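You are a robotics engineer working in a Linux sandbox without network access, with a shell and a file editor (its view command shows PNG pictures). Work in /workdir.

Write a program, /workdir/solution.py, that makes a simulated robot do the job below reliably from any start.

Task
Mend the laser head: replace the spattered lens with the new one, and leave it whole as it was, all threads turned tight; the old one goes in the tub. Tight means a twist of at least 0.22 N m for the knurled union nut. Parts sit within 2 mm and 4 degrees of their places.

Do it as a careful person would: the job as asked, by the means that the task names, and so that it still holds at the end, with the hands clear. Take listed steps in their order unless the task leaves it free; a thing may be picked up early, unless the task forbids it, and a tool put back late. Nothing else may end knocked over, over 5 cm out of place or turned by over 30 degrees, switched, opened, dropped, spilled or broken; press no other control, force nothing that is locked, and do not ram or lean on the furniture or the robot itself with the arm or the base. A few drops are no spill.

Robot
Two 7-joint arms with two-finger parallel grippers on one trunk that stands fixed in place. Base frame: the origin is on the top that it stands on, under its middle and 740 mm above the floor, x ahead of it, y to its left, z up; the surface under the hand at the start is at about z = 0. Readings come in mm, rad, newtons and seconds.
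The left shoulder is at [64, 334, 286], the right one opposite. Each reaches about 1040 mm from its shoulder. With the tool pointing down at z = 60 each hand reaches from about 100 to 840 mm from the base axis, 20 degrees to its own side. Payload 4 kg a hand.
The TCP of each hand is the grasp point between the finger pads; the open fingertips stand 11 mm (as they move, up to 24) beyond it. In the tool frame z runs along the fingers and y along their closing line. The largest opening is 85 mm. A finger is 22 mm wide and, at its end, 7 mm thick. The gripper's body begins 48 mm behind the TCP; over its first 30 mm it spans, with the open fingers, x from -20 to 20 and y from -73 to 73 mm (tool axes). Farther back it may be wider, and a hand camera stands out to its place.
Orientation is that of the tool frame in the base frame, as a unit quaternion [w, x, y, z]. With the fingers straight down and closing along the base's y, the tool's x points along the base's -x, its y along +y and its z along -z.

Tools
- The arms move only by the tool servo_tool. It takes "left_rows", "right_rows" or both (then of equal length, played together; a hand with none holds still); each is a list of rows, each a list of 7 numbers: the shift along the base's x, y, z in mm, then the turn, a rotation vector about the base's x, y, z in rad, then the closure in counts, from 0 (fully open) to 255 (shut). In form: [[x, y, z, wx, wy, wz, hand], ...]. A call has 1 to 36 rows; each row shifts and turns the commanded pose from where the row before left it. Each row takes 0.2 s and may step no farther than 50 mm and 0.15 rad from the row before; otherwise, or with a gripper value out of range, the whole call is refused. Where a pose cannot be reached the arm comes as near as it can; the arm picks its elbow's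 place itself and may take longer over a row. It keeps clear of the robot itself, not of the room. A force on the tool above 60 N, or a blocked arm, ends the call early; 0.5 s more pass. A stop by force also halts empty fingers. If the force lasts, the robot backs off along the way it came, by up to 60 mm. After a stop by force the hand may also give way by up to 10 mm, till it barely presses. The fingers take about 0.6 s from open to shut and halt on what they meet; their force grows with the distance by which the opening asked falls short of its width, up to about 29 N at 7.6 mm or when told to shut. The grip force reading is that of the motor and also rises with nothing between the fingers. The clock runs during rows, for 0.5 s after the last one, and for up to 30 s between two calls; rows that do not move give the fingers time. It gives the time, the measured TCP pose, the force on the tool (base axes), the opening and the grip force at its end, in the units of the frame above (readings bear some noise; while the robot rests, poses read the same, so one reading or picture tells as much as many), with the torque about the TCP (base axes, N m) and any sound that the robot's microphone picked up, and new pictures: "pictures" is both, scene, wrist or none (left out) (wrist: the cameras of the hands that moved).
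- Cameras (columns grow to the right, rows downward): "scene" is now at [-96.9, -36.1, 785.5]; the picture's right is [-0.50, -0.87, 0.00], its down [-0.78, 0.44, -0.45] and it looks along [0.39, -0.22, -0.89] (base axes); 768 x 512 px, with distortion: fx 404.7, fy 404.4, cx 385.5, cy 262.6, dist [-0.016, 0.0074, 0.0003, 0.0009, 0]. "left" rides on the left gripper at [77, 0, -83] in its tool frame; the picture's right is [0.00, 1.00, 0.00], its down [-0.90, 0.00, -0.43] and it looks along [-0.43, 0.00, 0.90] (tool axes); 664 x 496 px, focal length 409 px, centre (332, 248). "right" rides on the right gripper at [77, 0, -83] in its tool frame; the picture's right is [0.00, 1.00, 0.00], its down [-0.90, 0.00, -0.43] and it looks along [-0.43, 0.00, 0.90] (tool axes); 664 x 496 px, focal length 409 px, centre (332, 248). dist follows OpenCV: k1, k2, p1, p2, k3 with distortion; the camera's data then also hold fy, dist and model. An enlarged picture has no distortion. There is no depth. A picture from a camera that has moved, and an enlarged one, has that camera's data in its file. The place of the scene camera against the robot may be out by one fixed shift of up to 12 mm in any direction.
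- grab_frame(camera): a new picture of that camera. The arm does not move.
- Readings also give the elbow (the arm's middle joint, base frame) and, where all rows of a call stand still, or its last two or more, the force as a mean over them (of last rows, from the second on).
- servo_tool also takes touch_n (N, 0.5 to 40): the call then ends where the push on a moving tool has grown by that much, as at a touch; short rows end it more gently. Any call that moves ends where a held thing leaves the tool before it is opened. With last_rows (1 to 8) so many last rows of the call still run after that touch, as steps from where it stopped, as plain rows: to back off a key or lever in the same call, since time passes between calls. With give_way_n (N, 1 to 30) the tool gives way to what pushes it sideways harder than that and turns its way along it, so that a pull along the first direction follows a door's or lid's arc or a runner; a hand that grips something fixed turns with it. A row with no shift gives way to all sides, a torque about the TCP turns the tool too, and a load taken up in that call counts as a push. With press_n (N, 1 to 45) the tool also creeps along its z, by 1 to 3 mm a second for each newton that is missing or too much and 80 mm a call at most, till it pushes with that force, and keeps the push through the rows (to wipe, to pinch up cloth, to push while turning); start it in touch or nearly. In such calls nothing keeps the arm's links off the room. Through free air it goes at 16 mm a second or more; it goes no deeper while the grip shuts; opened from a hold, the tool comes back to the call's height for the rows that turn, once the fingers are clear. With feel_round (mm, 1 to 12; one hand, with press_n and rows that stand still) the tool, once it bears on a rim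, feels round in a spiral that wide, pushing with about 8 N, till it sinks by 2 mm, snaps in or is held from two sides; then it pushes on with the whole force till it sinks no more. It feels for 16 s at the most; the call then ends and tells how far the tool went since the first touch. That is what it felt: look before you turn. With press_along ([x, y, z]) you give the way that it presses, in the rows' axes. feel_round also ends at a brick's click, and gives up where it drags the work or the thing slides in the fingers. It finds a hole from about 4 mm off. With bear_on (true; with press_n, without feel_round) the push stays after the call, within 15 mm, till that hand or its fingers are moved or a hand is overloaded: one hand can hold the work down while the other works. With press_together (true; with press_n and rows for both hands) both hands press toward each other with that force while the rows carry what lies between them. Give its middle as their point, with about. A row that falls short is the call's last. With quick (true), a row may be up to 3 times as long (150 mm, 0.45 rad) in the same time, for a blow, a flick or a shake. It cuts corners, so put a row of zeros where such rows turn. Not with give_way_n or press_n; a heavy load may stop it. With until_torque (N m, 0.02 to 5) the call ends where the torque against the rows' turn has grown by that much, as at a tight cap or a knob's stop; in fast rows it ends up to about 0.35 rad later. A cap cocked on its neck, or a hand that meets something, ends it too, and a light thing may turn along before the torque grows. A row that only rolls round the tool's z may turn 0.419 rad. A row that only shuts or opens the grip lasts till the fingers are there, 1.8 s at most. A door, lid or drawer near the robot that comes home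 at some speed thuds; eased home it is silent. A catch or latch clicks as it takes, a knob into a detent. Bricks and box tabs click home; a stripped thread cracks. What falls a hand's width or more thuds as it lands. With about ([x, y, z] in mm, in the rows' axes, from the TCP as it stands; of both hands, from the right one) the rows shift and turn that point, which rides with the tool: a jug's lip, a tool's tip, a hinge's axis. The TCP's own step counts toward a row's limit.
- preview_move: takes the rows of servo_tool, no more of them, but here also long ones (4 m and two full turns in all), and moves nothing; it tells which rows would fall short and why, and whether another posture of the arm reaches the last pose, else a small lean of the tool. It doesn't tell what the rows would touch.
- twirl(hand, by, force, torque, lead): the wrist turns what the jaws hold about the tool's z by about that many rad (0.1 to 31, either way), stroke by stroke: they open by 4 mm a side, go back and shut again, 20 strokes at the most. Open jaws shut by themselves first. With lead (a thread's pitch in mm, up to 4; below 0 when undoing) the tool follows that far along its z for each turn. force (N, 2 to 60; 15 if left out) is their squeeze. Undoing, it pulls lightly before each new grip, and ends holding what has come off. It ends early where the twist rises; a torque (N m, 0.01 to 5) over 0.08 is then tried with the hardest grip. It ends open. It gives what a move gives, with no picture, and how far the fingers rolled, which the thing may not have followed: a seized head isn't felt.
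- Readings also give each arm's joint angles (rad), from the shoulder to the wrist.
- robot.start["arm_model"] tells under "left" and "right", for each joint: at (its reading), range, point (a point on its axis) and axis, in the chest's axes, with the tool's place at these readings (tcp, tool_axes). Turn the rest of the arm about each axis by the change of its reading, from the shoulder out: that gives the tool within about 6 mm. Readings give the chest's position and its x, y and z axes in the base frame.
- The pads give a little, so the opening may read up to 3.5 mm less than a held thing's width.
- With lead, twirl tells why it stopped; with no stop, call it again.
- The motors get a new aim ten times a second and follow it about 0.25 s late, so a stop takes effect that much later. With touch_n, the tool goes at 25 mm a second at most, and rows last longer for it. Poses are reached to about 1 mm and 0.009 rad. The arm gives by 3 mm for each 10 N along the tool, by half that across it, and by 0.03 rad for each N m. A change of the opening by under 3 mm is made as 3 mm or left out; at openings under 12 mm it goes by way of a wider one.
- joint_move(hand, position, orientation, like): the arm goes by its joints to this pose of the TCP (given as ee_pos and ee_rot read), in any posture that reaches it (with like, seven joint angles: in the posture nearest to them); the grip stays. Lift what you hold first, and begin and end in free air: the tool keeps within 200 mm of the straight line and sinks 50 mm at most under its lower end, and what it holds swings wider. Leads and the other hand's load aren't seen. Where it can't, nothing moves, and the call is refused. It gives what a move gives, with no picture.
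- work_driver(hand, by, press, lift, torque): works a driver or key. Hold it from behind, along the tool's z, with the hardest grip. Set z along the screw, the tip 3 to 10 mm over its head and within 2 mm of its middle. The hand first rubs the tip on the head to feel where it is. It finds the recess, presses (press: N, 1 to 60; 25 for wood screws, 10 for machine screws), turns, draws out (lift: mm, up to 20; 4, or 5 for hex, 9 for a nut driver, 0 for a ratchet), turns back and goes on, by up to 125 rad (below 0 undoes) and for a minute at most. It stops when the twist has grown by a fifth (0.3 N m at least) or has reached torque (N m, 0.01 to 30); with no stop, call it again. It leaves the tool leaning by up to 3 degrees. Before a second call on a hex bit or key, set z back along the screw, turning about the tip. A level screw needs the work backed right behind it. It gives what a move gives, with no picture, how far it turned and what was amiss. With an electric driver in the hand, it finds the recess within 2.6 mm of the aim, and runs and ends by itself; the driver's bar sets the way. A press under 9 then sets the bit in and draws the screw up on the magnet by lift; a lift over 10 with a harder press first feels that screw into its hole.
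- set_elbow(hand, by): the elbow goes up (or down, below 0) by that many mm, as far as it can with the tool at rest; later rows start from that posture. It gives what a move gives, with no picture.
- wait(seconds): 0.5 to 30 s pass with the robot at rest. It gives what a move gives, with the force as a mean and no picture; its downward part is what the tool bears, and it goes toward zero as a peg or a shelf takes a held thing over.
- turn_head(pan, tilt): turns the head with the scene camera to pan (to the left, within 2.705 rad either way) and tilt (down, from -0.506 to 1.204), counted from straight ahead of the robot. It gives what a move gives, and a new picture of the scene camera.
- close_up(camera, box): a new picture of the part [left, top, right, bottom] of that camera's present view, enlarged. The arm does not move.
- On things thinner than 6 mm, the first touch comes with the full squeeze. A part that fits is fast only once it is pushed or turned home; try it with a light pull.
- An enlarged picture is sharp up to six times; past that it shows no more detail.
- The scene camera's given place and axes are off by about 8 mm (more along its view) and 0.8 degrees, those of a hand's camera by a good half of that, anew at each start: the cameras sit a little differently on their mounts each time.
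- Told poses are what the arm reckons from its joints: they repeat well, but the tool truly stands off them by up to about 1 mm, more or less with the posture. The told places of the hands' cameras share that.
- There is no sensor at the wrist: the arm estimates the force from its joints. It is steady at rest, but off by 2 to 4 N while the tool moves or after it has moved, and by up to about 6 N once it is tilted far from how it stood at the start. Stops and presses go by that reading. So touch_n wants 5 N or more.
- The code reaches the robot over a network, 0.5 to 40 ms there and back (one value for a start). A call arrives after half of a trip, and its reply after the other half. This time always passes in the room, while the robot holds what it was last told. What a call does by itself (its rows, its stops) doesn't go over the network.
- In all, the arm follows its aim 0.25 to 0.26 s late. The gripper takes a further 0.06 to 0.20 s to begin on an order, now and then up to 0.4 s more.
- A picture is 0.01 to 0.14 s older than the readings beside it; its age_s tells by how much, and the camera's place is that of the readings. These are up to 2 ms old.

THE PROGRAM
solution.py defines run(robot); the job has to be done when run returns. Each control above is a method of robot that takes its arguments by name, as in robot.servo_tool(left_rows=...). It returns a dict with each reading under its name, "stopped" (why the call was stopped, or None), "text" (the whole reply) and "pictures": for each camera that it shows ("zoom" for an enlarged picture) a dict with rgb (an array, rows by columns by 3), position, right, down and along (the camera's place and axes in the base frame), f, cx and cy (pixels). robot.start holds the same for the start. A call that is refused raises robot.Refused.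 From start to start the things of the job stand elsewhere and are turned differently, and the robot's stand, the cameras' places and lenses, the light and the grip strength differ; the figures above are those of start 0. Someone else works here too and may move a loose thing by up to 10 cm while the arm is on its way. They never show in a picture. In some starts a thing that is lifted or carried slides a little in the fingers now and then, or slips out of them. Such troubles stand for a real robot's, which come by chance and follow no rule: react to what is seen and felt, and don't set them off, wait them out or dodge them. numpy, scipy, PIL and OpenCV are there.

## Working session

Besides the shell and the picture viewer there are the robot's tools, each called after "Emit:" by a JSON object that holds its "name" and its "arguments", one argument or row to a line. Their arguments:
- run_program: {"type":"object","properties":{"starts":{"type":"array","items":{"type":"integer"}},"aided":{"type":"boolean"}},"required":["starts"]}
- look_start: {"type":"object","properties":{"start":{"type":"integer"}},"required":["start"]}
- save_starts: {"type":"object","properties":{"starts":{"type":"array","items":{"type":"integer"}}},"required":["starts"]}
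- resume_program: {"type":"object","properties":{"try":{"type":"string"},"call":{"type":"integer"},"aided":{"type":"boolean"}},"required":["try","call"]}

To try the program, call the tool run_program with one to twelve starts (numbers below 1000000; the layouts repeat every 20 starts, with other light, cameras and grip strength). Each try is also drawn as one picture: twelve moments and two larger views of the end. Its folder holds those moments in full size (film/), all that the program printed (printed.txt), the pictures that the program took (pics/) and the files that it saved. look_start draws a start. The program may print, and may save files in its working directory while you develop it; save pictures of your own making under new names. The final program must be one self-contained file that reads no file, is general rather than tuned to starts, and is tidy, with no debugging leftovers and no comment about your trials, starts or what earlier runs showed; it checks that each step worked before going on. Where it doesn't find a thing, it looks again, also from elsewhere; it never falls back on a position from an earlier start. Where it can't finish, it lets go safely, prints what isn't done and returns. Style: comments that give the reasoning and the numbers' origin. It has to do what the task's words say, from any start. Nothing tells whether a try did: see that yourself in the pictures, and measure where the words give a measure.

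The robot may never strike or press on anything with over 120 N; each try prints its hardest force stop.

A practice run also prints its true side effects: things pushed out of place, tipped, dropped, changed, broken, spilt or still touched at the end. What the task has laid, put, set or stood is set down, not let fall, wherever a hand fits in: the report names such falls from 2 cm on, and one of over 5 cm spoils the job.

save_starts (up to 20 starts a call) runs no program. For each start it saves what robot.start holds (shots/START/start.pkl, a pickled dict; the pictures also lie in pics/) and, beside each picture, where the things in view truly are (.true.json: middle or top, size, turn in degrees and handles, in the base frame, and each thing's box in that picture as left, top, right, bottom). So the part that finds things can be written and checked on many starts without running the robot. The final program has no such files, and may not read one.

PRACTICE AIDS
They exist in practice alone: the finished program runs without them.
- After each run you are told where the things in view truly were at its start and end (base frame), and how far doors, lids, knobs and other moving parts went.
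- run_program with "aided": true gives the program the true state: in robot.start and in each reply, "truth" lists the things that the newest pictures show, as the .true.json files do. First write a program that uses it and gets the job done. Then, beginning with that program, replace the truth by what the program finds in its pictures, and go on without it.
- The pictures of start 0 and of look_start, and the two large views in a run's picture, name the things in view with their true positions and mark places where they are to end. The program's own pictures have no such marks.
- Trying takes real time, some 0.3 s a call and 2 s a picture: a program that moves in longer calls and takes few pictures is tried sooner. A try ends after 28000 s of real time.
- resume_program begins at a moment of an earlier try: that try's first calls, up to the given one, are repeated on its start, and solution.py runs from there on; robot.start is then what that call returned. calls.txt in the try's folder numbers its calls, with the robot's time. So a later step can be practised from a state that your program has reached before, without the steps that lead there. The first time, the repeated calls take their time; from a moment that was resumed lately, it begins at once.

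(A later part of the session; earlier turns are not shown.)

```bash
cd /workdir; mkdir -p /tmp/bak_v6 && cp -r src /tmp/bak_v6/; cat src/f_job.py
```

```text
# ---------------------------------------------------------------- the job

SURE = 0.5          # a part that is there gets 0.7 or more from Part.judge, and other things under 0.3
HIGH = 300.0        # the fingers clear the leaflet and all else with the TCP at this height
LOOSE = 95.0        # loose parts may have been moved unseen, so the hand crosses above the tallest, of 84 mm
STEEPEST = -0.42    # the tool leans 65 degrees at most; beyond that the wrist comes near the bench
MOST_LEAN = 1.0     # of a grip, a little short of that
STROKES = 6         # of the wrist from end to end, for the nut's four turns
PITCH = 1.5         # of its thread
STROKE_RISE = PITCH * WINDING / np.pi
NUT_FREE = 102.0    # height of the nut's underside when it rests on the neck, off the thread
ROUND_NUT = 66.0    # the opening in which the fingers pass round the nut, 6 mm clear of it
TIGHT = 0.36        # N m: the 0.22 asked for, and the 0.14 by which one reading of the twist may be off

Plan = namedtuple("Plan", "place axes stops")


class Job:
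    def __init__(self, robot):
        self.robot = robot
        # The left arm does the work where it can: the tub stands under the right one's shoulder.
        self.arms = [Arm(robot, "left"), Arm(robot, "right")]
        self.old, self.new = Lens("spattered lens", clean=False), Lens("new lens", clean=True)
        self.nozzle, self.nut = Nozzle("nozzle"), Nut("union nut")
        self.parts = [self.old, self.new, self.nozzle, self.nut]
        self.wanted = [self.new, self.nozzle, self.nut]
        self.stack = [self.old, self.nozzle, self.nut]    # what is on the head, from below
        self.tight = True
        self.laid = False            # whether the old lens was last set down, and did not fall
        self.doubted = [self.new]    # parts that have to be looked for
        self.hints = []              # poses at which a wide look has suggested one of them
        self.shunned = []            # poses of the tool that have come to nothing
        self.drags = 0
        self.bench = None

    # ------------------------------------------------------------ getting to know the bench

    def scene_views(self):
        """The scene camera's view as it stands, then straight ahead and to either side."""
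        for pan in (None, 0.0, -0.7, 0.7):
            reply = self.robot.grab_frame(camera="scene") if pan is None else self.robot.turn_head(pan=pan, tilt=1.1)
            picture = reply["pictures"]["scene"]
            yield View(picture, np.array(picture["position"]), camera_axes(picture), bench_colour(picture))

    def head_shape(self):
        outlines = [raised(part.outline, part.seat) for part in self.stack]
        return Shape(*outlines[1:]) if self.nut in self.stack else Shape(NECK_OUTLINE, *outlines)

    def heads_in(self, view):
        """Where a copper cone stands over a dark nut with bench all round, unlike those drawn on the leaflet."""
        shape, found = self.head_shape(), []
        for pixel in spots(view, "copper", 10, 175):
            foot = at(view.on_level(pixel, 175), 0)
            green = view.sample(view.like("bench"), view.project(foot + 100 * RING)).mean()
            found.append((green * coverage(view, shape, Pose(foot, UP)), foot))
        return [foot for score, foot in sorted(found, key=lambda f: -f[0]) if score > 0.2 and 90 < foot[0] < 600]

    def find_head(self):
        """Find the head in the scene camera's picture, then with the hand's. Gives the wide views from above it."""
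        arm = self.arm
        for each in self.arms:
            self.rest(each)
            each.rested = each.joints
        for scene in self.scene_views():
            for foot in self.heads_in(scene)[:2]:
                try:
                    arm.go(at(foot, HIGH), arm.wound(foot, -WINDING))
                    for head in self.heads_in(arm.look())[:1]:
                        return self.calibrate(head)
                except Setback as why:
                    print(f"Looking on, as {why}.")
                self.rest(arm)
        raise Trouble("the laser head was not found")

    def calibrate(self, head):
        """Look at the head from all round, and find the mount of the camera that makes these views agree.

        Gives the wide views, which also show the bench.
        """
        arm, shape = self.arm, self.head_shape()
        windings = np.linspace(-WINDING, WINDING, 4)
        arm.go(at(head, HIGH), arm.wound(head, -WINDING))
        shots = []
        for height, winding in [(HIGH, w) for w in windings] + [(220.0, w) for w in windings[::-1]]:
            arm.go(at(head, height))
            arm.wind(winding)
            view = arm.look() if height == HIGH else arm.look_at(at(head, shape.height - 45), 60)
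            shots.append((view, arm.place, arm.axes))

        def apply(x):
            """x: the mount's shift and turn, the head's place, and the arm's own small error in each view."""
            camera = arm.camera[0] + x[:3], arm.camera[1] @ turn(x[3:6])
            for k, (view, place, axes) in enumerate(shots):
                view.eye, view.axes = place + axes @ camera[0] + at(x[8 + 2 * k:], 0), axes @ camera[1]
            return camera, Pose(at(head[:2] + x[6:8], 0), UP)

        def errors(x, edges, spread):
            pose = apply(x)[1]
            off = np.concatenate([misfit(view, pose, e) for (view, _, _), e in zip(shots, edges)]) / spread
            return np.r_[0.45 * np.sign(off) * np.sqrt(np.log1p(off ** 2)), x / expected]

        # The task gives about 4 mm and 8 mrad for the mount, and up to 1 mm for the arm.
        expected = np.r_[[4.0] * 3, [0.008] * 3, 30, 30, [0.3] * (2 * len(shots))]
        x = np.zeros(len(expected))
        for reach in (14, 10, 6, 4, 2.5, 1.5, 1, 0.8):
            pose = apply(x)[1]
            edges = [find_edges(view, shape, pose, reach) for view, _, _ in shots]
            x = least_squares(errors, x, x_scale=expected, args=(edges, reach / 5), max_nfev=5).x
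        camera, pose = apply(x)
        agree = np.mean([(abs(misfit(view, pose, e)) < 0.5).sum() / max(e.tried, 1)
                         for (view, _, _), e in zip(shots, edges)])
        dbg("calib", arm.side, x[:3], x[3:6] * 1000, pose.foot, abs(x[8:]).max(), agree)  #D
        if agree < 0.4:
            raise Setback("the views of the head do not agree")
        arm.camera, arm.head = camera, pose.foot
        return [view for view, _, _ in shots[:4]]

    def prepare(self):
        """Map the bench, and calibrate both hands' cameras while the whole head is there to do it on."""
        left, right = self.arms
        views = self.find_head()
        self.bench, right.head = Bench(views, left.head), left.head
        self.bench.tub = next(filter(None, (find_tub(view, left.head) for view in views)), None)
        for part in self.stack:
            self.note(part, Pose(at(left.head, part.seat), UP))
        best = best_sighting(found for view in views for found in self.sightings(view, self.new))
        if best.sure > SURE:
            self.note(self.new, best.pose)
        dbg_truth("first", self.new, best)  #D
        try:
            self.use(right)
            self.calibrate(left.head)
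        except Setback as why:
            print(f"The right camera stays as it was given, as {why}.")

    # ------------------------------------------------------------ keeping track of the parts

    def note(self, part, pose):
        """Record where a part was seen, whether that is on the head, and whether it sits right there."""
        part.pose, offset = pose, norm((pose.foot - self.arm.head)[:2])
        highest = NUT_FREE if part is self.nut and not self.tight else part.seat
        part.seated = offset < 4 and pose.tilt < 0.05 and part.seat - 3 < pose.foot[2] < highest + 2
        on_head = norm((part.middle - self.arm.head)[:2]) < 45 and part.middle[2] > 85
        if on_head and part not in self.stack:
            self.stack.append(part)
        elif not on_head and part in self.stack:
            self.stack.remove(part)
        self.doubted = [p for p in self.doubted if p is not part]

    def in_tub(self):
        old, tub = self.old, self.bench.tub
        return bool(tub) and old is not self.arm.load and old.middle[2] < TUB_RIM and in_box(
            old.middle[:2], *tub, TUB_HALF - 8)

    def screens(self, part):
        """What may hide a part from the camera: the head's neck and the other parts."""
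        arm = self.arm
        others = [(p.shape, arm.grip.carried_by(arm.place, arm.axes) if p is arm.load else p.pose)
                  for p in self.parts if p is not part and p.pose]
        return others + [(Shape(NECK_OUTLINE), Pose(arm.head, UP))]

    def sightings(self, view, part):
        """Where this picture shows the part, nearly whole, on the bench or on the head; the likeliest first."""
        def on_bench(pixel):
            place = view.on_level(pixel, part.patch[1])
            return norm(place[:2]) < 850 and self.bench.fixed[cells(place)] < 60

        def on_head(pixel):
            return norm((view.on_level(pixel, part.seat + part.patch[0]) - self.arm.head)[:2]) < 45

        twins = [p.pose for p in self.parts if p is not part and p.colour == part.colour and p not in self.doubted]
        found = [each for level, possible in ((0.0, on_bench), (part.seat, on_head))
                 for each in part.sightings(view, level, possible, self.screens(part))
                 if view.shows(view.project(part.shape.points(each.pose))).mean() > 0.75
                 and not any(part.alike(each.pose, twin, 12) for twin in twins)]
        return sorted(found, key=lambda each: -each.sure - 0.05 * each.pose.axis[2])

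    def close_view(self, part):
        return self.arm.look_at(part.middle, max(part.shape.radius + 20, part.shape.height * 0.7))

    def see(self, part):
        """Measure the part where it should be; if it is not just there, it has to be looked for."""
        best = part.judge(self.close_view(part), part.pose, 6.0, self.screens(part))
        dbg_truth("see", part, best)  #D
        # A fit that is weak, as of the nut in deep shadow, counts only if it bears out what was known.
        if best.sure < 0.3 or not part.alike(best.pose, part.pose, *((10, 0.3) if best.sure > SURE else (3, 0.1))):
            self.doubted.append(part)
            raise Setback(f"the {part.name} is not where it should be")
        self.note(part, best.pose)

    def look_about(self):
        """A wide look before the hand goes down, as someone may have moved a thing into its way."""
        view, moved = self.arm.look(), []
        for part in self.parts:
            if part.pose and part not in self.stack and part is not self.arm.load:
                if coverage(view, part.shape, part.pose, self.screens(part)) < 0.4:
                    best = best_sighting(self.sightings(view, part))
                    if best.sure > 0.6 and 10 < norm(best.pose.foot - part.pose.foot) < 130 and not any(
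                            part.alike(best.pose, other, 10) for other in self.hints):
                        dbg_truth("about", part, best)  #D
                        part.pose = best.pose
                        self.hints.append(best.pose)
                        self.doubted.append(part)
                        moved.append(part.name)
        tub = find_tub(view, self.bench.head)
        if tub and (not self.bench.tub or norm(tub[0] - self.bench.tub[0]) > 25):
            self.bench.tub = tub
            moved.append("tub")
        if moved:
            raise Setback(f"the {' and the '.join(moved)} seemed to have been moved")

    def stand_round(self, place, heights):
        """Bring a camera to each side of this place in turn, at these heights, with whichever arm gets there."""
        for height, winding in product(heights, (0.8, -0.8, -WINDING + 0.1, WINDING - 0.1)):
            for arm in [self.arm] if self.arm.load else self.arms:
                above = at(place, height)
                if arm.reaches(above, FINGERS_DOWN):
                    self.use(arm)
                    if not arm.load:
                        arm.open_to(85)
                    best = self.best_of([(0.0, above, arm.wound(above, winding))], self.room(), arm.gap, 0.0)
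                    if best:
                        self.travel(best)
                        yield arm
                        break

    def likely_places(self, last, colour, radius):
        """Where to look for a thing: where it was, round the head, where the scene camera hints, and farther out."""
        def places():
            yield from (last, self.bench.head)
            self.rest(self.arm)
            for scene in list(self.scene_views()):
                for pixel in spots(scene, colour, radius, 10)[:3]:
                    yield scene.on_level(pixel, 10)
            for x, y in ((-60, 170), (-60, -170), (120, 280), (120, -280), (40, 420), (40, -420)):
                yield self.bench.head + [x, y, 0]

        tried = []
        for place in places():
            if all(norm((place - other)[:2]) > 50 for other in tried) and self.bench.fixed[cells(place)] < 150:
                tried.append(place)
                yield place

    def inspect(self, part):
        """How a part lies shows only from near by, and one view can mislead: two from different sides must agree."""
        views, guesses, best, screens = [], [part.pose], best_sighting([]), self.screens(part)
        for _ in self.stand_round(part.middle, (max(part.middle[2] + part.depth + 20, LOOSE + 35), HIGH)):
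            views.append(self.close_view(part))
            guesses += [found.pose for found in self.sightings(views[-1], part)[:2]]
            for guess in guesses if len(views) > 1 else []:
                (a, eye_a), (b, eye_b) = sorted(((part.judge(view, guess, 5.0, screens), view.eye) for view in views),
                                                key=lambda each: each[0].sure)[-2:]
                if part.alike(a.pose, b.pose, 8, 0.15):
                    middles = [found.pose.point(part.shape.height / 2) for found in (a, b)]
                    foot = b.pose.foot + crossing([eye_a, eye_b], middles) - middles[1]
                    best = best_sighting([best, Sighting(a.sure, Pose(foot, b.pose.axis))])
            if best.sure > 0.65 or len(views) == 4 or (len(views) == 3 and best.sure < 0.3):
                break
        dbg_truth("inspect", part, best)  #D
        return best

    def search(self, part):
        last, inspected = part.middle if part.pose else self.bench.head, []
        for place in self.likely_places(last, part.colour, part.patch[1]):
            for arm in self.stand_round(place, [HIGH]):
                rough = best_sighting(found for found in self.sightings(arm.look(), part)
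                                      if sum(part.alike(found.pose, other, 25) for other in inspected) < 2)
                dbg_truth("rough", part, rough)  #D
                if rough.sure > 0.35:
< truncated lines 271-537 >
... part = self.arm, self.arm.load
        for heading in AROUND[::2]:
            axes = tool_axes(heading)
            toward = axes @ arm.grip.axis
            lying = part.shape.resting(spot, part.lying(np.arctan2(toward[1], toward[0])))
            ways = [(0.0, UP), (200.0, -UP)]
            if part is self.old:
                # It may lie any way in the tub, and a leant hand reaches farther.
                ways += [(0.0, -UP), (10.0, lying.axis), (15.0, unit(UP + 0.4 * unit(arm.shoulder - spot)))]
            elif abs(toward[2]) < 0.95:
                grips = self.grasps(part, lying, [-part.lean, MOST_LEAN])
                then = self.ranked(arm, grips, room, part.width + 12, part.depth)
                ways.append((40 + (then[0][0] if then else 60), lying.axis))
            for cost, axis in ways:
                yield (cost, *self.holding_at(part.shape.resting(spot, axis), axes))

    def set_down(self, spots_wanted):
        """Rest the load on the best of these (cost, place) that the hand can reach."""
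        arm, part = self.arm, self.arm.load
        self.check_grip()
        room = self.room()
        choices = [(cost + extra, place, axes) for cost, spot in spots_wanted
                   for extra, place, axes in self.ways_to_rest(spot, room)]
        best = self.best_of(choices, room, part.width + 12, 45.0)
        if not best:
            raise Setback(f"there is no way to set the {part.name} down")
        pose = arm.grip.carried_by(best.place, best.axes)
        self.travel(best)
        short = self.lower(pose, [12.0])
        dbg("set down", part.name, pose.foot, pose.axis, short)  #D
        if short > 8 or (pose.tilt > 1 and part is not self.old):    # a part laid on its side twice is laid otherwise
            self.shunned.append(best[:2])
        if short > 8:
            raise Setback(f"the {part.name} met something on its way down")
        self.release()

    def park(self):
        """On a bare place near the head, with room round it for the hand and for a neighbour that gets moved."""
        bare, free = distance_to(~self.bench.bare), distance_to(self.room().heights > 0)
        from_head = np.linalg.norm(GRID - self.bench.head[:2], axis=-1)
        from_shoulder = np.linalg.norm(GRID - self.arms[0].shoulder[:2], axis=-1)
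        cost = 0.03 * from_head - 0.15 * np.minimum(free, 90) - 0.1 * np.minimum(bare, 60)
        cost[(bare < 32) | (free < 45) | (GRID[..., 0] < 110) | (FROM_ARM < 250) | (from_shoulder > 680)] = np.inf
        found = []
        while len(found) < 10 and np.isfinite(cost.min()):
            best = np.unravel_index(cost.argmin(), cost.shape)
            found.append((cost[best], at(GRID[best], 0)))
            cost[np.linalg.norm(GRID - GRID[best], axis=-1) < 60] = np.inf
        self.set_down(found)

    def put_in_tub(self):
        self.locate_tub()
        self.set_down([(0.0, at(self.bench.tub[0], TUB_FLOOR))])

    def look_at_head(self):
        """Tells whether the head bears what it should, and finds its axis afresh with the arm as it stands now."""
        arm, shape = self.arm, self.head_shape()
        view = arm.look_at(at(arm.head, (shape.height + 99) / 2), 35 + (shape.height - 99) / 3)
        pose, agree = fit(view, shape, Pose(arm.head, UP), STANDING, 2.5)
        dbg("head", pose.foot, agree)  #D
        if agree > SURE:
            arm.head = pose.foot
        return agree > SURE

    def put_on_head(self):
        arm, part = self.arm, self.arm.load
        self.check_grip()
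        if angle_between(arm.grip.axis, -UP) > 0.12:
            return self.park()    # to take it again, squarely
        pose = Pose(at(arm.head, NUT_FREE if part is self.nut else part.seat), UP)
        # It starts clear over what is on the head, with a last look just before it has to fit in.
        looks = [100.0, 72.0] if part is self.nut else [25.0, 10.0]
        axes = arm.wound(pose.foot, WINDING - 0.4 if part is self.nut else 0.0)
        self.go_to(*self.holding_at(pose.lifted(looks[0]), axes))
        # The neck leaves the lens 0.5 mm all round, and the arm may be off by 1 mm: if it stays high, try beside.
        for beside in [np.zeros(3), *0.8 * RING[::6]]:
            short = self.lower(Pose(pose.foot + beside, UP), looks)
            dbg("on head", part.name, short, arm.force)  #D
            if short < 2:
                break
            arm.go(arm.aim[0] + 8 * UP)
            looks = [short + 8]
        self.release()
        if part.seated and part is not self.nut:
            self.look_at_head()

    # ------------------------------------------------------------ the union nut

    def close_on_nut(self):
        self.arm.open_to(self.nut.width - 10)    # the full squeeze comes at 7.6 mm short
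        dbg("close", self.arm.place, self.arm.gap, self.arm.force, self.arm.torque)  #D
        if abs(self.arm.gap - self.nut.width) > 4.5:
            self.doubted.append(self.nut)
            raise Setback("the fingers did not close on the union nut")

    def reach_round_nut(self, by):
        """Get the open fingers deep round the nut, with room to swivel them so far about it.

        A hard twist needs the whole of the pads on the nut, so the hand leans to pass beside the nozzle's tip.
        """
        self.use(self.arms[0])
        arm, nut, room = self.arm, self.nut, self.room(self.nut)
        arm.open_to(ROUND_NUT)
        grips = self.grasps(nut, Pose(at(arm.head, nut.pose.foot[2]), UP), [-0.6, 0.6])
        choices = [(cost, *grip) for cost, *grip in grips
                   if self.ranked(arm, [(cost, *swivelled(*grip, arm.head, by))], room, ROUND_NUT, nut.depth)]
        best = self.best_of(choices, room, ROUND_NUT, nut.depth)
        if not best:
            raise Setback("the hand does not get round the union nut")
        self.travel(best)
        self.reach_in(nut, best.place, best.axes)

    def leave_nut(self):
        self.arm.open_to(ROUND_NUT)
        self.arm.advance(-self.nut.depth, step=15.0)

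    def loosen(self):
        """The twist rises over the last 0.3 rad of the thread, so this frees it with plenty to spare."""
        self.reach_round_nut(0.8)
        self.close_on_nut()
        self.tight = self.nut.seated = False
        self.arm.swivel(0.8)
        self.leave_nut()

    def tighten(self):
        """Turn on in small steps until the nut has twice held against the twist.

        The torque reading drifts by 0.3 N m as the joints move, so the twist is taken as its drop on letting go.
        """
        self.reach_round_nut(-1.0)
        arm, twists = self.arm, []
        while len(twists) < 14 and not self.tight:
            self.close_on_nut()
            arm.swivel(-0.07)
            holding = arm.twist
            arm.open_to(self.nut.width + 6)
            twists.append(holding - arm.twist)
            self.tight = sum(twist > TIGHT for twist in twists) >= 2
        dbg("twists", np.array(twists), arm.force)  #D
        self.leave_nut()

    def feel_tip(self, winding):
        """Only a square grip gives long strokes. Touch the nozzle's tip with the palm, to grip as deep as it allows."""
        self.use(self.arms[0])
        arm = self.arm
        arm.open_to(ROUND_NUT)
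        self.go_to(at(arm.head, 225), arm.wound(arm.head, winding))
        arm.go(at(arm.head, 152), step=5.0, touch_n=7)
        arm.go(at(arm.head, 140), step=1.5, touch_n=6)
        dbg("tip", arm.place, arm.force)  #D
        if arm.place[2] > 148:    # the tip is 192 mm up and the palm 48 mm behind the TCP
            self.doubted.append(self.nut)
            raise Setback("the hand met something over the head")
        return arm.place[2] + 0.5

    def regrip(self, winding, height):
        """Let go of the nut, wind the wrist, and take it again."""
        arm = self.arm
        arm.open_to(ROUND_NUT)
        arm.go(at(arm.head, height + 1))
        arm.wind(winding)
        arm.go(at(arm.head, height))
        self.close_on_nut()

    def nut_is_free(self):
        """Pull 4 mm: on its thread the nut holds the hand back with some 10 N, and off it, it comes along."""
        arm = self.arm
        start = arm.place[2]
        arm.advance(-4.0, step=2.0)
        dbg("pull", arm.place[2] - start, arm.force, arm.gap)  #D
        free = arm.place[2] - start > 2.8 and arm.force[2] > -4
        arm.advance(4.0, step=2.0)
        return free

    def unscrew(self):
        first_pull = STROKES if self.tight else 0
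        self.loosen()
        arm, lowest = self.arm, self.feel_tip(-WINDING)
        for count in range(2 * STROKES):
            self.regrip(-WINDING, lowest)
            if count >= first_pull and self.nut_is_free():
                self.nut.pose = Pose(at(arm.head, NUT_FREE), UP)
                self.take(self.nut)
                arm.go(arm.aim[0] + 25 * UP, step=5.0)
                self.check_grip()
                arm.go(arm.aim[0] + 85 * UP, step=10.0)
                return
            arm.roll(2 * WINDING, rise=STROKE_RISE)
        raise Setback("the union nut does not come off")

    def screw_down(self):
        """Turn the nut down until the twist rises; the reading errs in motion, so that counts only near the seat."""
        lowest, arm = self.feel_tip(WINDING), self.arm
        to_go = 2 * np.pi * (self.nut.pose.foot[2] - self.nut.seat) / PITCH    # good to 5 rad
        for _ in range(2 * STROKES):
            self.regrip(WINDING, lowest + STROKE_RISE)
            stopped = arm.roll(-2 * WINDING, rise=-STROKE_RISE, until_torque=0.3)
            to_go -= WINDING - arm.winding(arm.place, arm.axes)
            dbg("stroke", stopped, to_go, arm.torque, arm.force)  #D
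            if to_go < (5 if stopped else -5):
                break
        arm.open_to(ROUND_NUT)
        arm.go(at(arm.head, 220))

    def screw_tight(self):
        for _ in range(4):
            self.screw_down()
            self.see(self.nut)
            self.tighten()
            self.see(self.nut)
            if self.tight:
                return    # if it was seen to be still high, it is cocked, and will be taken off again
        self.nut.seated = False
        raise Setback("the union nut does not get tight")

    # ------------------------------------------------------------ what to do next

    def in_order(self):
        """Whether all that is on the head belongs there and sits right."""
        return self.stack == self.wanted[:len(self.stack)] and all(part.seated for part in self.stack)

    def step(self):
        """Do the next thing that the state of the work calls for. Tells whether the job is done."""
        load, due = self.arm.load, self.wanted[len(self.stack):][:1]
        doubted = [part for part in self.doubted if part not in self.stack[:-1]]
        dbg("STEP load", load and load.name, [p.name + "?" * (not p.seated) for p in self.stack], [p.name for p in doubted])  #D
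        if load is self.old:
            self.put_in_tub()
        elif load:
            (self.put_on_head if self.in_order() and load in due else self.park)()
        elif doubted:
            self.search(doubted[0])
        elif not self.in_order():
            top = self.stack[-1]
            threaded = top is self.nut and norm((top.pose.foot - self.arm.head)[:2]) < 4 and top.pose.foot[2] < 108
            self.unscrew() if threaded else self.pick(top)
        elif not self.in_tub():
            self.pick(self.old)
        elif due:
            self.pick(*due)
        elif not self.tight:
            self.screw_tight()
        elif not self.laid:
            self.pick(self.old)    # it fell into the tub, and is to be set down there
        else:
            self.locate_tub()
            try:
                self.see(self.old)
            except Setback:
                self.search(self.old)
            return self.in_tub()
        return False

    def back_off(self, afresh):
        """After a setback: out of touch with whatever the hand has met, and after several, into a fresh posture."""
        arm = self.arm
        arm.raise_elbow()
        if arm.load:
            arm.go(arm.aim[0] + 15 * UP, step=5.0)
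        elif arm.aim[0][2] < 200:
            arm.open_to(min(arm.gap + 12, 85))
            arm.advance(-40, step=10.0)
        if afresh:
            self.rest(arm)

    def work(self):
        self.prepare()
        setbacks = in_a_row = 0
        # With nothing amiss the job takes 15 steps, and a fall adds up to six.
        for _ in range(100):
            try:
                if self.step():
                    return
                in_a_row = 0
                continue
            except Slip as slip:
                over_head = norm((slip.part.middle - self.bench.head)[:2]) < 80    # then it may have struck it
                self.doubted += [slip.part] + self.stack[-1:] * over_head
                print(f"Looking for it, as {slip}.")
                dbg("SLIP", slip, slip.part.pose.foot)  #D
            except (Setback, self.robot.Refused) as why:
                print(f"Once more, as {why}.")
                dbg("SETBACK", why)  #D
            setbacks, in_a_row = setbacks + 1, in_a_row + 1
            if setbacks > 30:
                break
            try:
                self.back_off(afresh=in_a_row % 4 == 0)
            except Slip as slip:
                self.doubted.append(slip.part)
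            except (Setback, self.robot.Refused):
                pass
        raise Trouble("too much went wrong")

    def let_go(self):
        """Park what the hand still holds; failing that, lower it until it rests on something, and leave it there."""
        arm = self.arm
        with suppress(Setback, self.robot.Refused):
            self.park()
        if arm.load:
            with suppress(Setback, self.robot.Refused):
                arm.go(at(arm.aim[0], 15.0), step=5.0, touch_n=6)
            arm.load = None
            arm.open_to(85)

    def wind_up(self):
        """Empty the hands and take them clear, and tell what is left undone."""
        try:
            if self.arm.load:
                self.let_go()
            self.rest(self.arm)
        except (Setback, self.robot.Refused) as why:
            print(f"While clearing up, {why}.")
        undone = [f"the {part.name} is not in its place on the head" for part in self.wanted
                  if part not in self.stack or not part.seated]
        undone += ["the union nut is not tight"] * (not self.tight)
        undone += ["the spattered lens is not set down in the tub"] * (not (self.laid and self.in_tub()))
        print("Not done: " + "; ".join(undone) + "." if undone else "The laser head is mended.")
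        dbg("DONE", undone)  #D


def run(robot):
    robot = dbg_robot(robot)  #D
    job = Job(robot)
    dbg_job(job)  #D
    try:
        job.work()
    except Exception as why:    # whatever it is, the hands must not be left holding or touching anything
        print(f"Stopping, as {why}.")
        dbg("TROUBLE", why, traceback.format_exc())  #D
    job.wind_up()
```

```bash
cd /workdir; sed -n 268,540p src/f_job.py
```

```text
                                      if sum(part.alike(found.pose, other, 25) for other in inspected) < 2)
                dbg_truth("rough", part, rough)  #D
                if rough.sure > 0.35:
                    part.pose = rough.pose
                    inspected.append(rough.pose)
                    best = self.inspect(part)
                    if best.sure > SURE:
                        return self.note(part, best.pose)
        raise Trouble(f"the {part.name} was not found")

    def locate_tub(self):
        last = at(self.bench.tub[0], 0) if self.bench.tub else self.bench.head
        for place in self.likely_places(last, "red", 50):
            for arm in self.stand_round(place, (170.0, HIGH)):
                tub = find_tub(arm.look(), place)
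                dbg("tub", tub)  #D
                if tub:
                    self.bench.tub = tub
                    return
        raise Trouble("the tub was not found")

    # ------------------------------------------------------------ getting about

    def room(self, without=None):
        return Room(self.bench.heights([p for p in self.parts if p.pose and p not in (without, self.arm.load)]))

    def route(self, arm, goal, room):
        """Stops up, across and down to the goal's poses, as low as keeps 20 mm from everything; or None."""
        arm.raise_elbow()
        points = hand_points(arm.gap)
        if arm.load:
            points = np.vstack([points, arm.load.shape.points(arm.grip)])
        (start, start_axes), (end, end_axes) = arm.aim, goal[0]
        lowest = LOOSE - min((points @ axes.T)[:, 2].min() for axes in (start_axes, end_axes))
        heights = [0.0] * (norm(end - start) < 30) + [*np.arange(lowest, HIGH, 25), HIGH]
        over_head = [(at(self.bench.head, HIGH), arm.wound(self.bench.head, 0.0))]
        ways = [(z, [], z) for z in heights] + [(a, over_head, b) for a in (lowest, HIGH) for b in (lowest, HIGH)]
        tries = []
        for first, detour, last in ways:
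            stops = [(at(start, max(start[2], first)), start_axes), *detour, (at(end, max(end[2], last)), end_axes)]
            crossing = arm.path(stops, 15.0)[len(arm.path(stops[:1], 15.0)) - 1:]
            if tries.count(bool(detour)) < 2 and all(arm.reaches(*stop) for stop in stops[1:]) and (
                    first == last == HIGH or all(room.clearance(p + points @ a.T) >= 20 for p, a in crossing)):
                if arm.can_follow(stops + goal):
                    return stops + goal[:1]
                tries.append(bool(detour))
        return None

    def travel(self, plan):
        arm, stops, step = self.arm, plan.stops, 30.0 if self.arm.load else 45.0
        if plan.place[2] < LOOSE < stops[-2][0][2]:
            arm.follow(arm.path(stops[:-1], step))
            self.look_about()
            stops = stops[-1:]
        arm.follow(arm.path(stops, step))

    def go_to(self, place, axes):
        stops = self.route(self.arm, [(place, axes)], self.room())
        if not stops:
            raise Setback(f"the {self.arm.side} arm finds no way there")
        self.travel(Plan(place, axes, stops))

    def rest(self, arm):
        """Up, and out to its own side, where it is clear of the other arm and of the scene camera's view."""
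        place = np.array([280.0, arm.sign * 660.0, 430.0])
        goal = place, arm.wound(place, 0.0)
        if norm(arm.aim[0] - place) > 10:
            stops = self.bench and self.route(arm, [goal], self.room())
            try:
                arm.follow(arm.path(stops or [(at(arm.aim[0], max(arm.aim[0][2], HIGH)), arm.aim[1]), goal]))
            except Setback as why:
                if isinstance(why, Slip) or arm.place[2] < 200:
                    raise
                arm.go_by_joints(*goal)

    def use(self, arm):
        if arm is not self.arm:
            self.rest(self.arm)
            self.arm = arm

    def ranked(self, arm, choices, room, gap, back):
        """Those of these (cost, place, axes) that are in reach and clear up to back mm behind, the best first."""
        points, found = hand_points(gap), []
        for cost, place, axes in choices:
            winding, behind = abs(arm.winding(place, axes)), place - back * axes[:, 2]
            way_in = place, behind, at(behind, max(behind[2], LOOSE + 25))
            if axes[2, 2] < STEEPEST and winding <= WINDING and all(arm.reaches(stop, axes) for stop in way_in):
                clear = min(room.clearance(place - b * axes[:, 2] + points @ axes.T) for b in (0, back / 2, back))
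                clear = clear and min(clear, room.clearance(arm.elbow_points(behind, axes)))
                failed = sum(norm(place - p) < 15 and norm(turn_of(axes @ a.T)) < 0.5 for p, a in self.shunned)
                if clear:
                    found.append((cost + winding + 40 / clear + 25 * failed, place, axes))
        return sorted(found, key=lambda choice: choice[0])

    def best_of(self, choices, room, gap, back):
        """The best choice that the working arm truly gets to, with the way to back mm behind it."""
        ranked, whole_room, refused = self.ranked(self.arm, choices, room, gap, back), self.room(), []
        for _, place, axes in ranked:
            if len(refused) < 8 and all(norm(place - p) > 30 or norm(turn_of(axes @ a.T)) > 0.3 for p, a in refused):
                stops = self.route(self.arm, [(place - back * axes[:, 2], axes), (place, axes)], whole_room)
                if stops:
                    dbg("best", self.arm.side, _, place, self.arm.winding(place, axes), axes[:, 2], len(ranked))  #D
                    return Plan(place, axes, stops)
                refused.append((place, axes))
        return None

    def reach_for(self, choices, room, gap, back):
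        """Bring whichever hand gets there to back mm behind the best of these choices, and give that one; or None."""
        for arm in self.arms:
            if self.ranked(arm, choices, room, gap, back):
                self.use(arm)
                arm.open_to(gap)
                best = self.best_of(choices, room, gap, back)
                if best:
                    self.travel(best)
                    return best
        return None

    # ------------------------------------------------------------ picking up

    def grasps(self, part, pose, leans):
        """Grips with the fingers closing across the part's axis, and leant from it so far; above 0, camera upward."""
        for heading, lean in product(np.arctan2(pose.axis[1], pose.axis[0]) + AROUND, leans):
            axes = pose.axes @ tool_axes(heading) @ turn([0, lean, 0])
            yield 15 * angle_between(axes[:, 2], -UP), part.grasp(pose, axes), axes

    def approach(self, part, gap):
        """Bring a hand to just behind a grip on the part, and give that grip.

        Best is a square grip. A leant one can still stand the part up; any other can lay it down anew,
        on its side and turned so that the next grip is such a one.
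        """
        room, side = self.room(part), np.pi / 2 + part.sag
        kinds = [[0.0], [*np.arange(-part.lean, -0.1, 0.2), *np.arange(MOST_LEAN, 0.1, -0.2)],
                 [end * side + lean for end in (-1, 1) for lean in (-0.6, -0.3, 0.0, 0.3, MOST_LEAN)]]
        for leans in [sum(kinds, [np.pi])] if part is self.old else kinds:    # any way up will do in the tub
            plan = self.reach_for(list(self.grasps(part, part.pose, leans)), room, gap, part.depth)
            if plan:
                return plan
        self.doubted.append(part)
        if part not in self.stack:
            self.drag(part)
        raise Setback(f"no grip had room at the {part.name}")

    def drag(self, part):
        """Draw a part that lies too near something toward the open: a flat lens by its wall, the rest by their tops."""
        self.drags += 1
        if self.drags > 6:
            raise Trouble(f"the {part.name} lies where the fingers cannot get at it")
        room, points = self.room(part), part.shape.points(part.pose, 3.0)
        blocked = room.heights > max(points[:, 2].min(), 0) + 3
        free = distance_to(blocked) - distance_to(~blocked)
        way = max(np.vstack([length * RING for length in (25, 40, 55)]),
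                  key=lambda way: sum(free[cells(points + t * way)].min() for t in (0.3, 0.6, 1.0)))
        by_wall = isinstance(part, Lens) and abs(part.pose.axis[2]) > 0.8
        gap, choices = 18.0 if by_wall else 14.0, []
        for share, heading, lean in product([0.5] if by_wall else (0.3, 0.5, 0.7), AROUND, (0.0, -0.4, 0.4)):
            axes, spot = tool_axes(heading) @ turn([0, lean, 0]), part.pose.point(share * part.shape.height)
            if by_wall:    # one finger in the middle of the ring, short of the glass, and one 3.5 mm outside it
                tips = spot + 12.5 * axes[:, 1] + 4.5 * UP
            elif abs(np.dot(axes[:, 1], part.pose.axis)) < 0.3:    # the two tips straddle it, so that it cannot roll
                tips = at(spot, points[np.linalg.norm((points - spot)[:, :2], axis=1) < gap, 2].max())
            else:
                continue
            choices.append((10 * abs(lean) + 10 * abs(share - 0.5), tips - fingertip(gap) * axes[:, 2], axes))
        if self.reach_for(choices, room, gap, 15.0):
            arm = self.arm
            touched = arm.advance(15.0 if by_wall else 25.0, step=2.0, touch_n=6)
            dbg("drag", part.name, way, arm.place, arm.force, touched)  #D
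            if by_wall:
                arm.open_to(0)
                arm.go(arm.aim[0] + way + 2 * UP, step=4.0, touch_n=10)
                dbg("dragged", arm.place, arm.force, arm.gap)  #D
                arm.open_to(gap)
            elif touched:
                arm.go(arm.aim[0] + way, step=4.0, press_n=6)
                dbg("dragged", arm.place, arm.force)  #D
            arm.go(arm.aim[0] + 30 * UP)

    def pick(self, part):
        gap = max(part.width + 12, 2 * part.shape.radius + 8)
        expected = part.pose
        plan = self.approach(part, gap)
        self.shunned.append(plan[:2])    # until it has worked
        self.see(part)
        if norm(part.pose.foot - expected.foot) > 6 or angle_between(part.pose.axis, expected.axis) > 0.12:
            raise Setback(f"the {part.name} lies otherwise than it seemed")
        arm, axes = self.arm, plan.axes
        if max(part.pose.tilt, expected.tilt) > 0.05:
            axes = turn(swing(expected.axis, part.pose.axis)) @ axes
        # The fingers reach farther as they close, and must not come down on what the part rests on.
        place = part.grasp(part.pose, axes)
        fingers = place + np.vstack(finger_hulls(gap)[:2] + finger_hulls(part.width)[:2]) @ axes.T
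        spare = (fingers[:, 2] - self.room(part).heights[cells(fingers)]).min()
        dbg("spare", spare)  #D
        self.reach_in(part, place + np.clip(2.5 - spare, 0, 3) * UP, axes)
        self.take(part)
        if angle_between(arm.grip.axis, -UP) < 0.12:    # other grips are not to be repeated, lest they go in a circle
            self.shunned.pop()
        arm.go(arm.aim[0] + 20 * UP, step=6.0)

    def reach_in(self, part, place, axes):
        """Line up with a grip and go in along the fingers, gently."""
        arm = self.arm
        arm.go(place - np.dot(place - arm.aim[0], axes[:, 2]) * axes[:, 2], axes)
        if arm.go(place, step=5.0, touch_n=7):
            if norm(arm.place - place) > 3:
                raise Setback(f"the fingers met something on their way to the {part.name}")
            arm.advance(-2.0)

    def take(self, part):
        arm = self.arm
        arm.open_to(0)
        if abs(arm.gap - part.width) > 3.5:
            self.doubted.append(part)
            raise Setback(f"the fingers did not close on the {part.name}")
        arm.load, arm.grip = part, part.pose.seen_from(arm.place, arm.axes)
        self.laid &= part is not self.old
        if part in self.stack:
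            self.stack.remove(part)

    def check_grip(self):
        """Measure how the load sits in the fingers, for it may slide or swing there at any time."""
        arm, part = self.arm, self.arm.load
        guess = arm.grip.carried_by(arm.place, arm.axes)
        view = arm.look_at(guess.point(part.shape.height / 2), max(part.shape.radius + 14, part.shape.height * 0.75))
        best = part.judge(view, guess, 6.0, self.screens(part))
        if best.sure < 0.6:
            pads = arm.place + (fingertip(arm.gap) - 5) * arm.axes[:, 2]
            swung = [guess.seen_from(pads, np.eye(3)).carried_by(pads + 5 * arm.axes[:, 2], turn(a * arm.axes[:, 1]))
                     for a in (-0.6, -0.3, 0.0, 0.3, 0.6)]
            best = best_sighting([best] + [part.judge(view, pose, 10.0, self.screens(part)) for pose in swung])
        dbg_truth("grip", part, best)  #D
        if best.sure > 0.35:
            arm.grip = best.pose.seen_from(arm.place, arm.axes)
        dbg("   in hand", arm.grip.foot, np.degrees(arm.grip.axis[:2]))  #D

    # ------------------------------------------------------------ putting down

    def holding_at(self, pose, axes):
        """The tool's place, and its axes near these, that bring the load to this pose."""
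        grip = self.arm.grip
        axes = turn(swing(axes @ grip.axis, pose.axis)) @ axes
        return pose.foot - axes @ grip.foot, axes

    def lower(self, pose, looks):
        """Bring the load down to this pose, looking at it at these heights. Tells how high it met something."""
        arm = self.arm
        for height in looks:
            if arm.go(*self.holding_at(pose.lifted(height), arm.aim[1]), step=5.0, touch_n=7):
                break
            self.check_grip()
        else:
            arm.go(*self.holding_at(pose.lifted(height), arm.aim[1]))
            arm.go(arm.aim[0] - (height + 6) * UP, step=2.0, touch_n=6)
        return arm.grip.carried_by(arm.place, arm.axes).foot[2] - pose.foot[2]

    def release(self):
        arm, part = self.arm, self.arm.load
        arm.load = None
        self.laid |= part is self.old
        self.note(part, arm.grip.carried_by(arm.place, arm.axes))
        self.doubted.append(part)    # until it has been seen there
        arm.open_to(part.width + 12)
        arm.advance(-part.depth, step=15.0)
        self.see(part)

    def ways_to_rest(self, spot, room):
        """(cost, place, axes) for the load at this spot: upright if the grip allows, else ready to be stood up."""
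        arm, part = self.arm, self.arm.load
        for heading in AROUND[::2]:
            axes = tool_axes(heading)
            toward = axes @ arm.grip.axis
```

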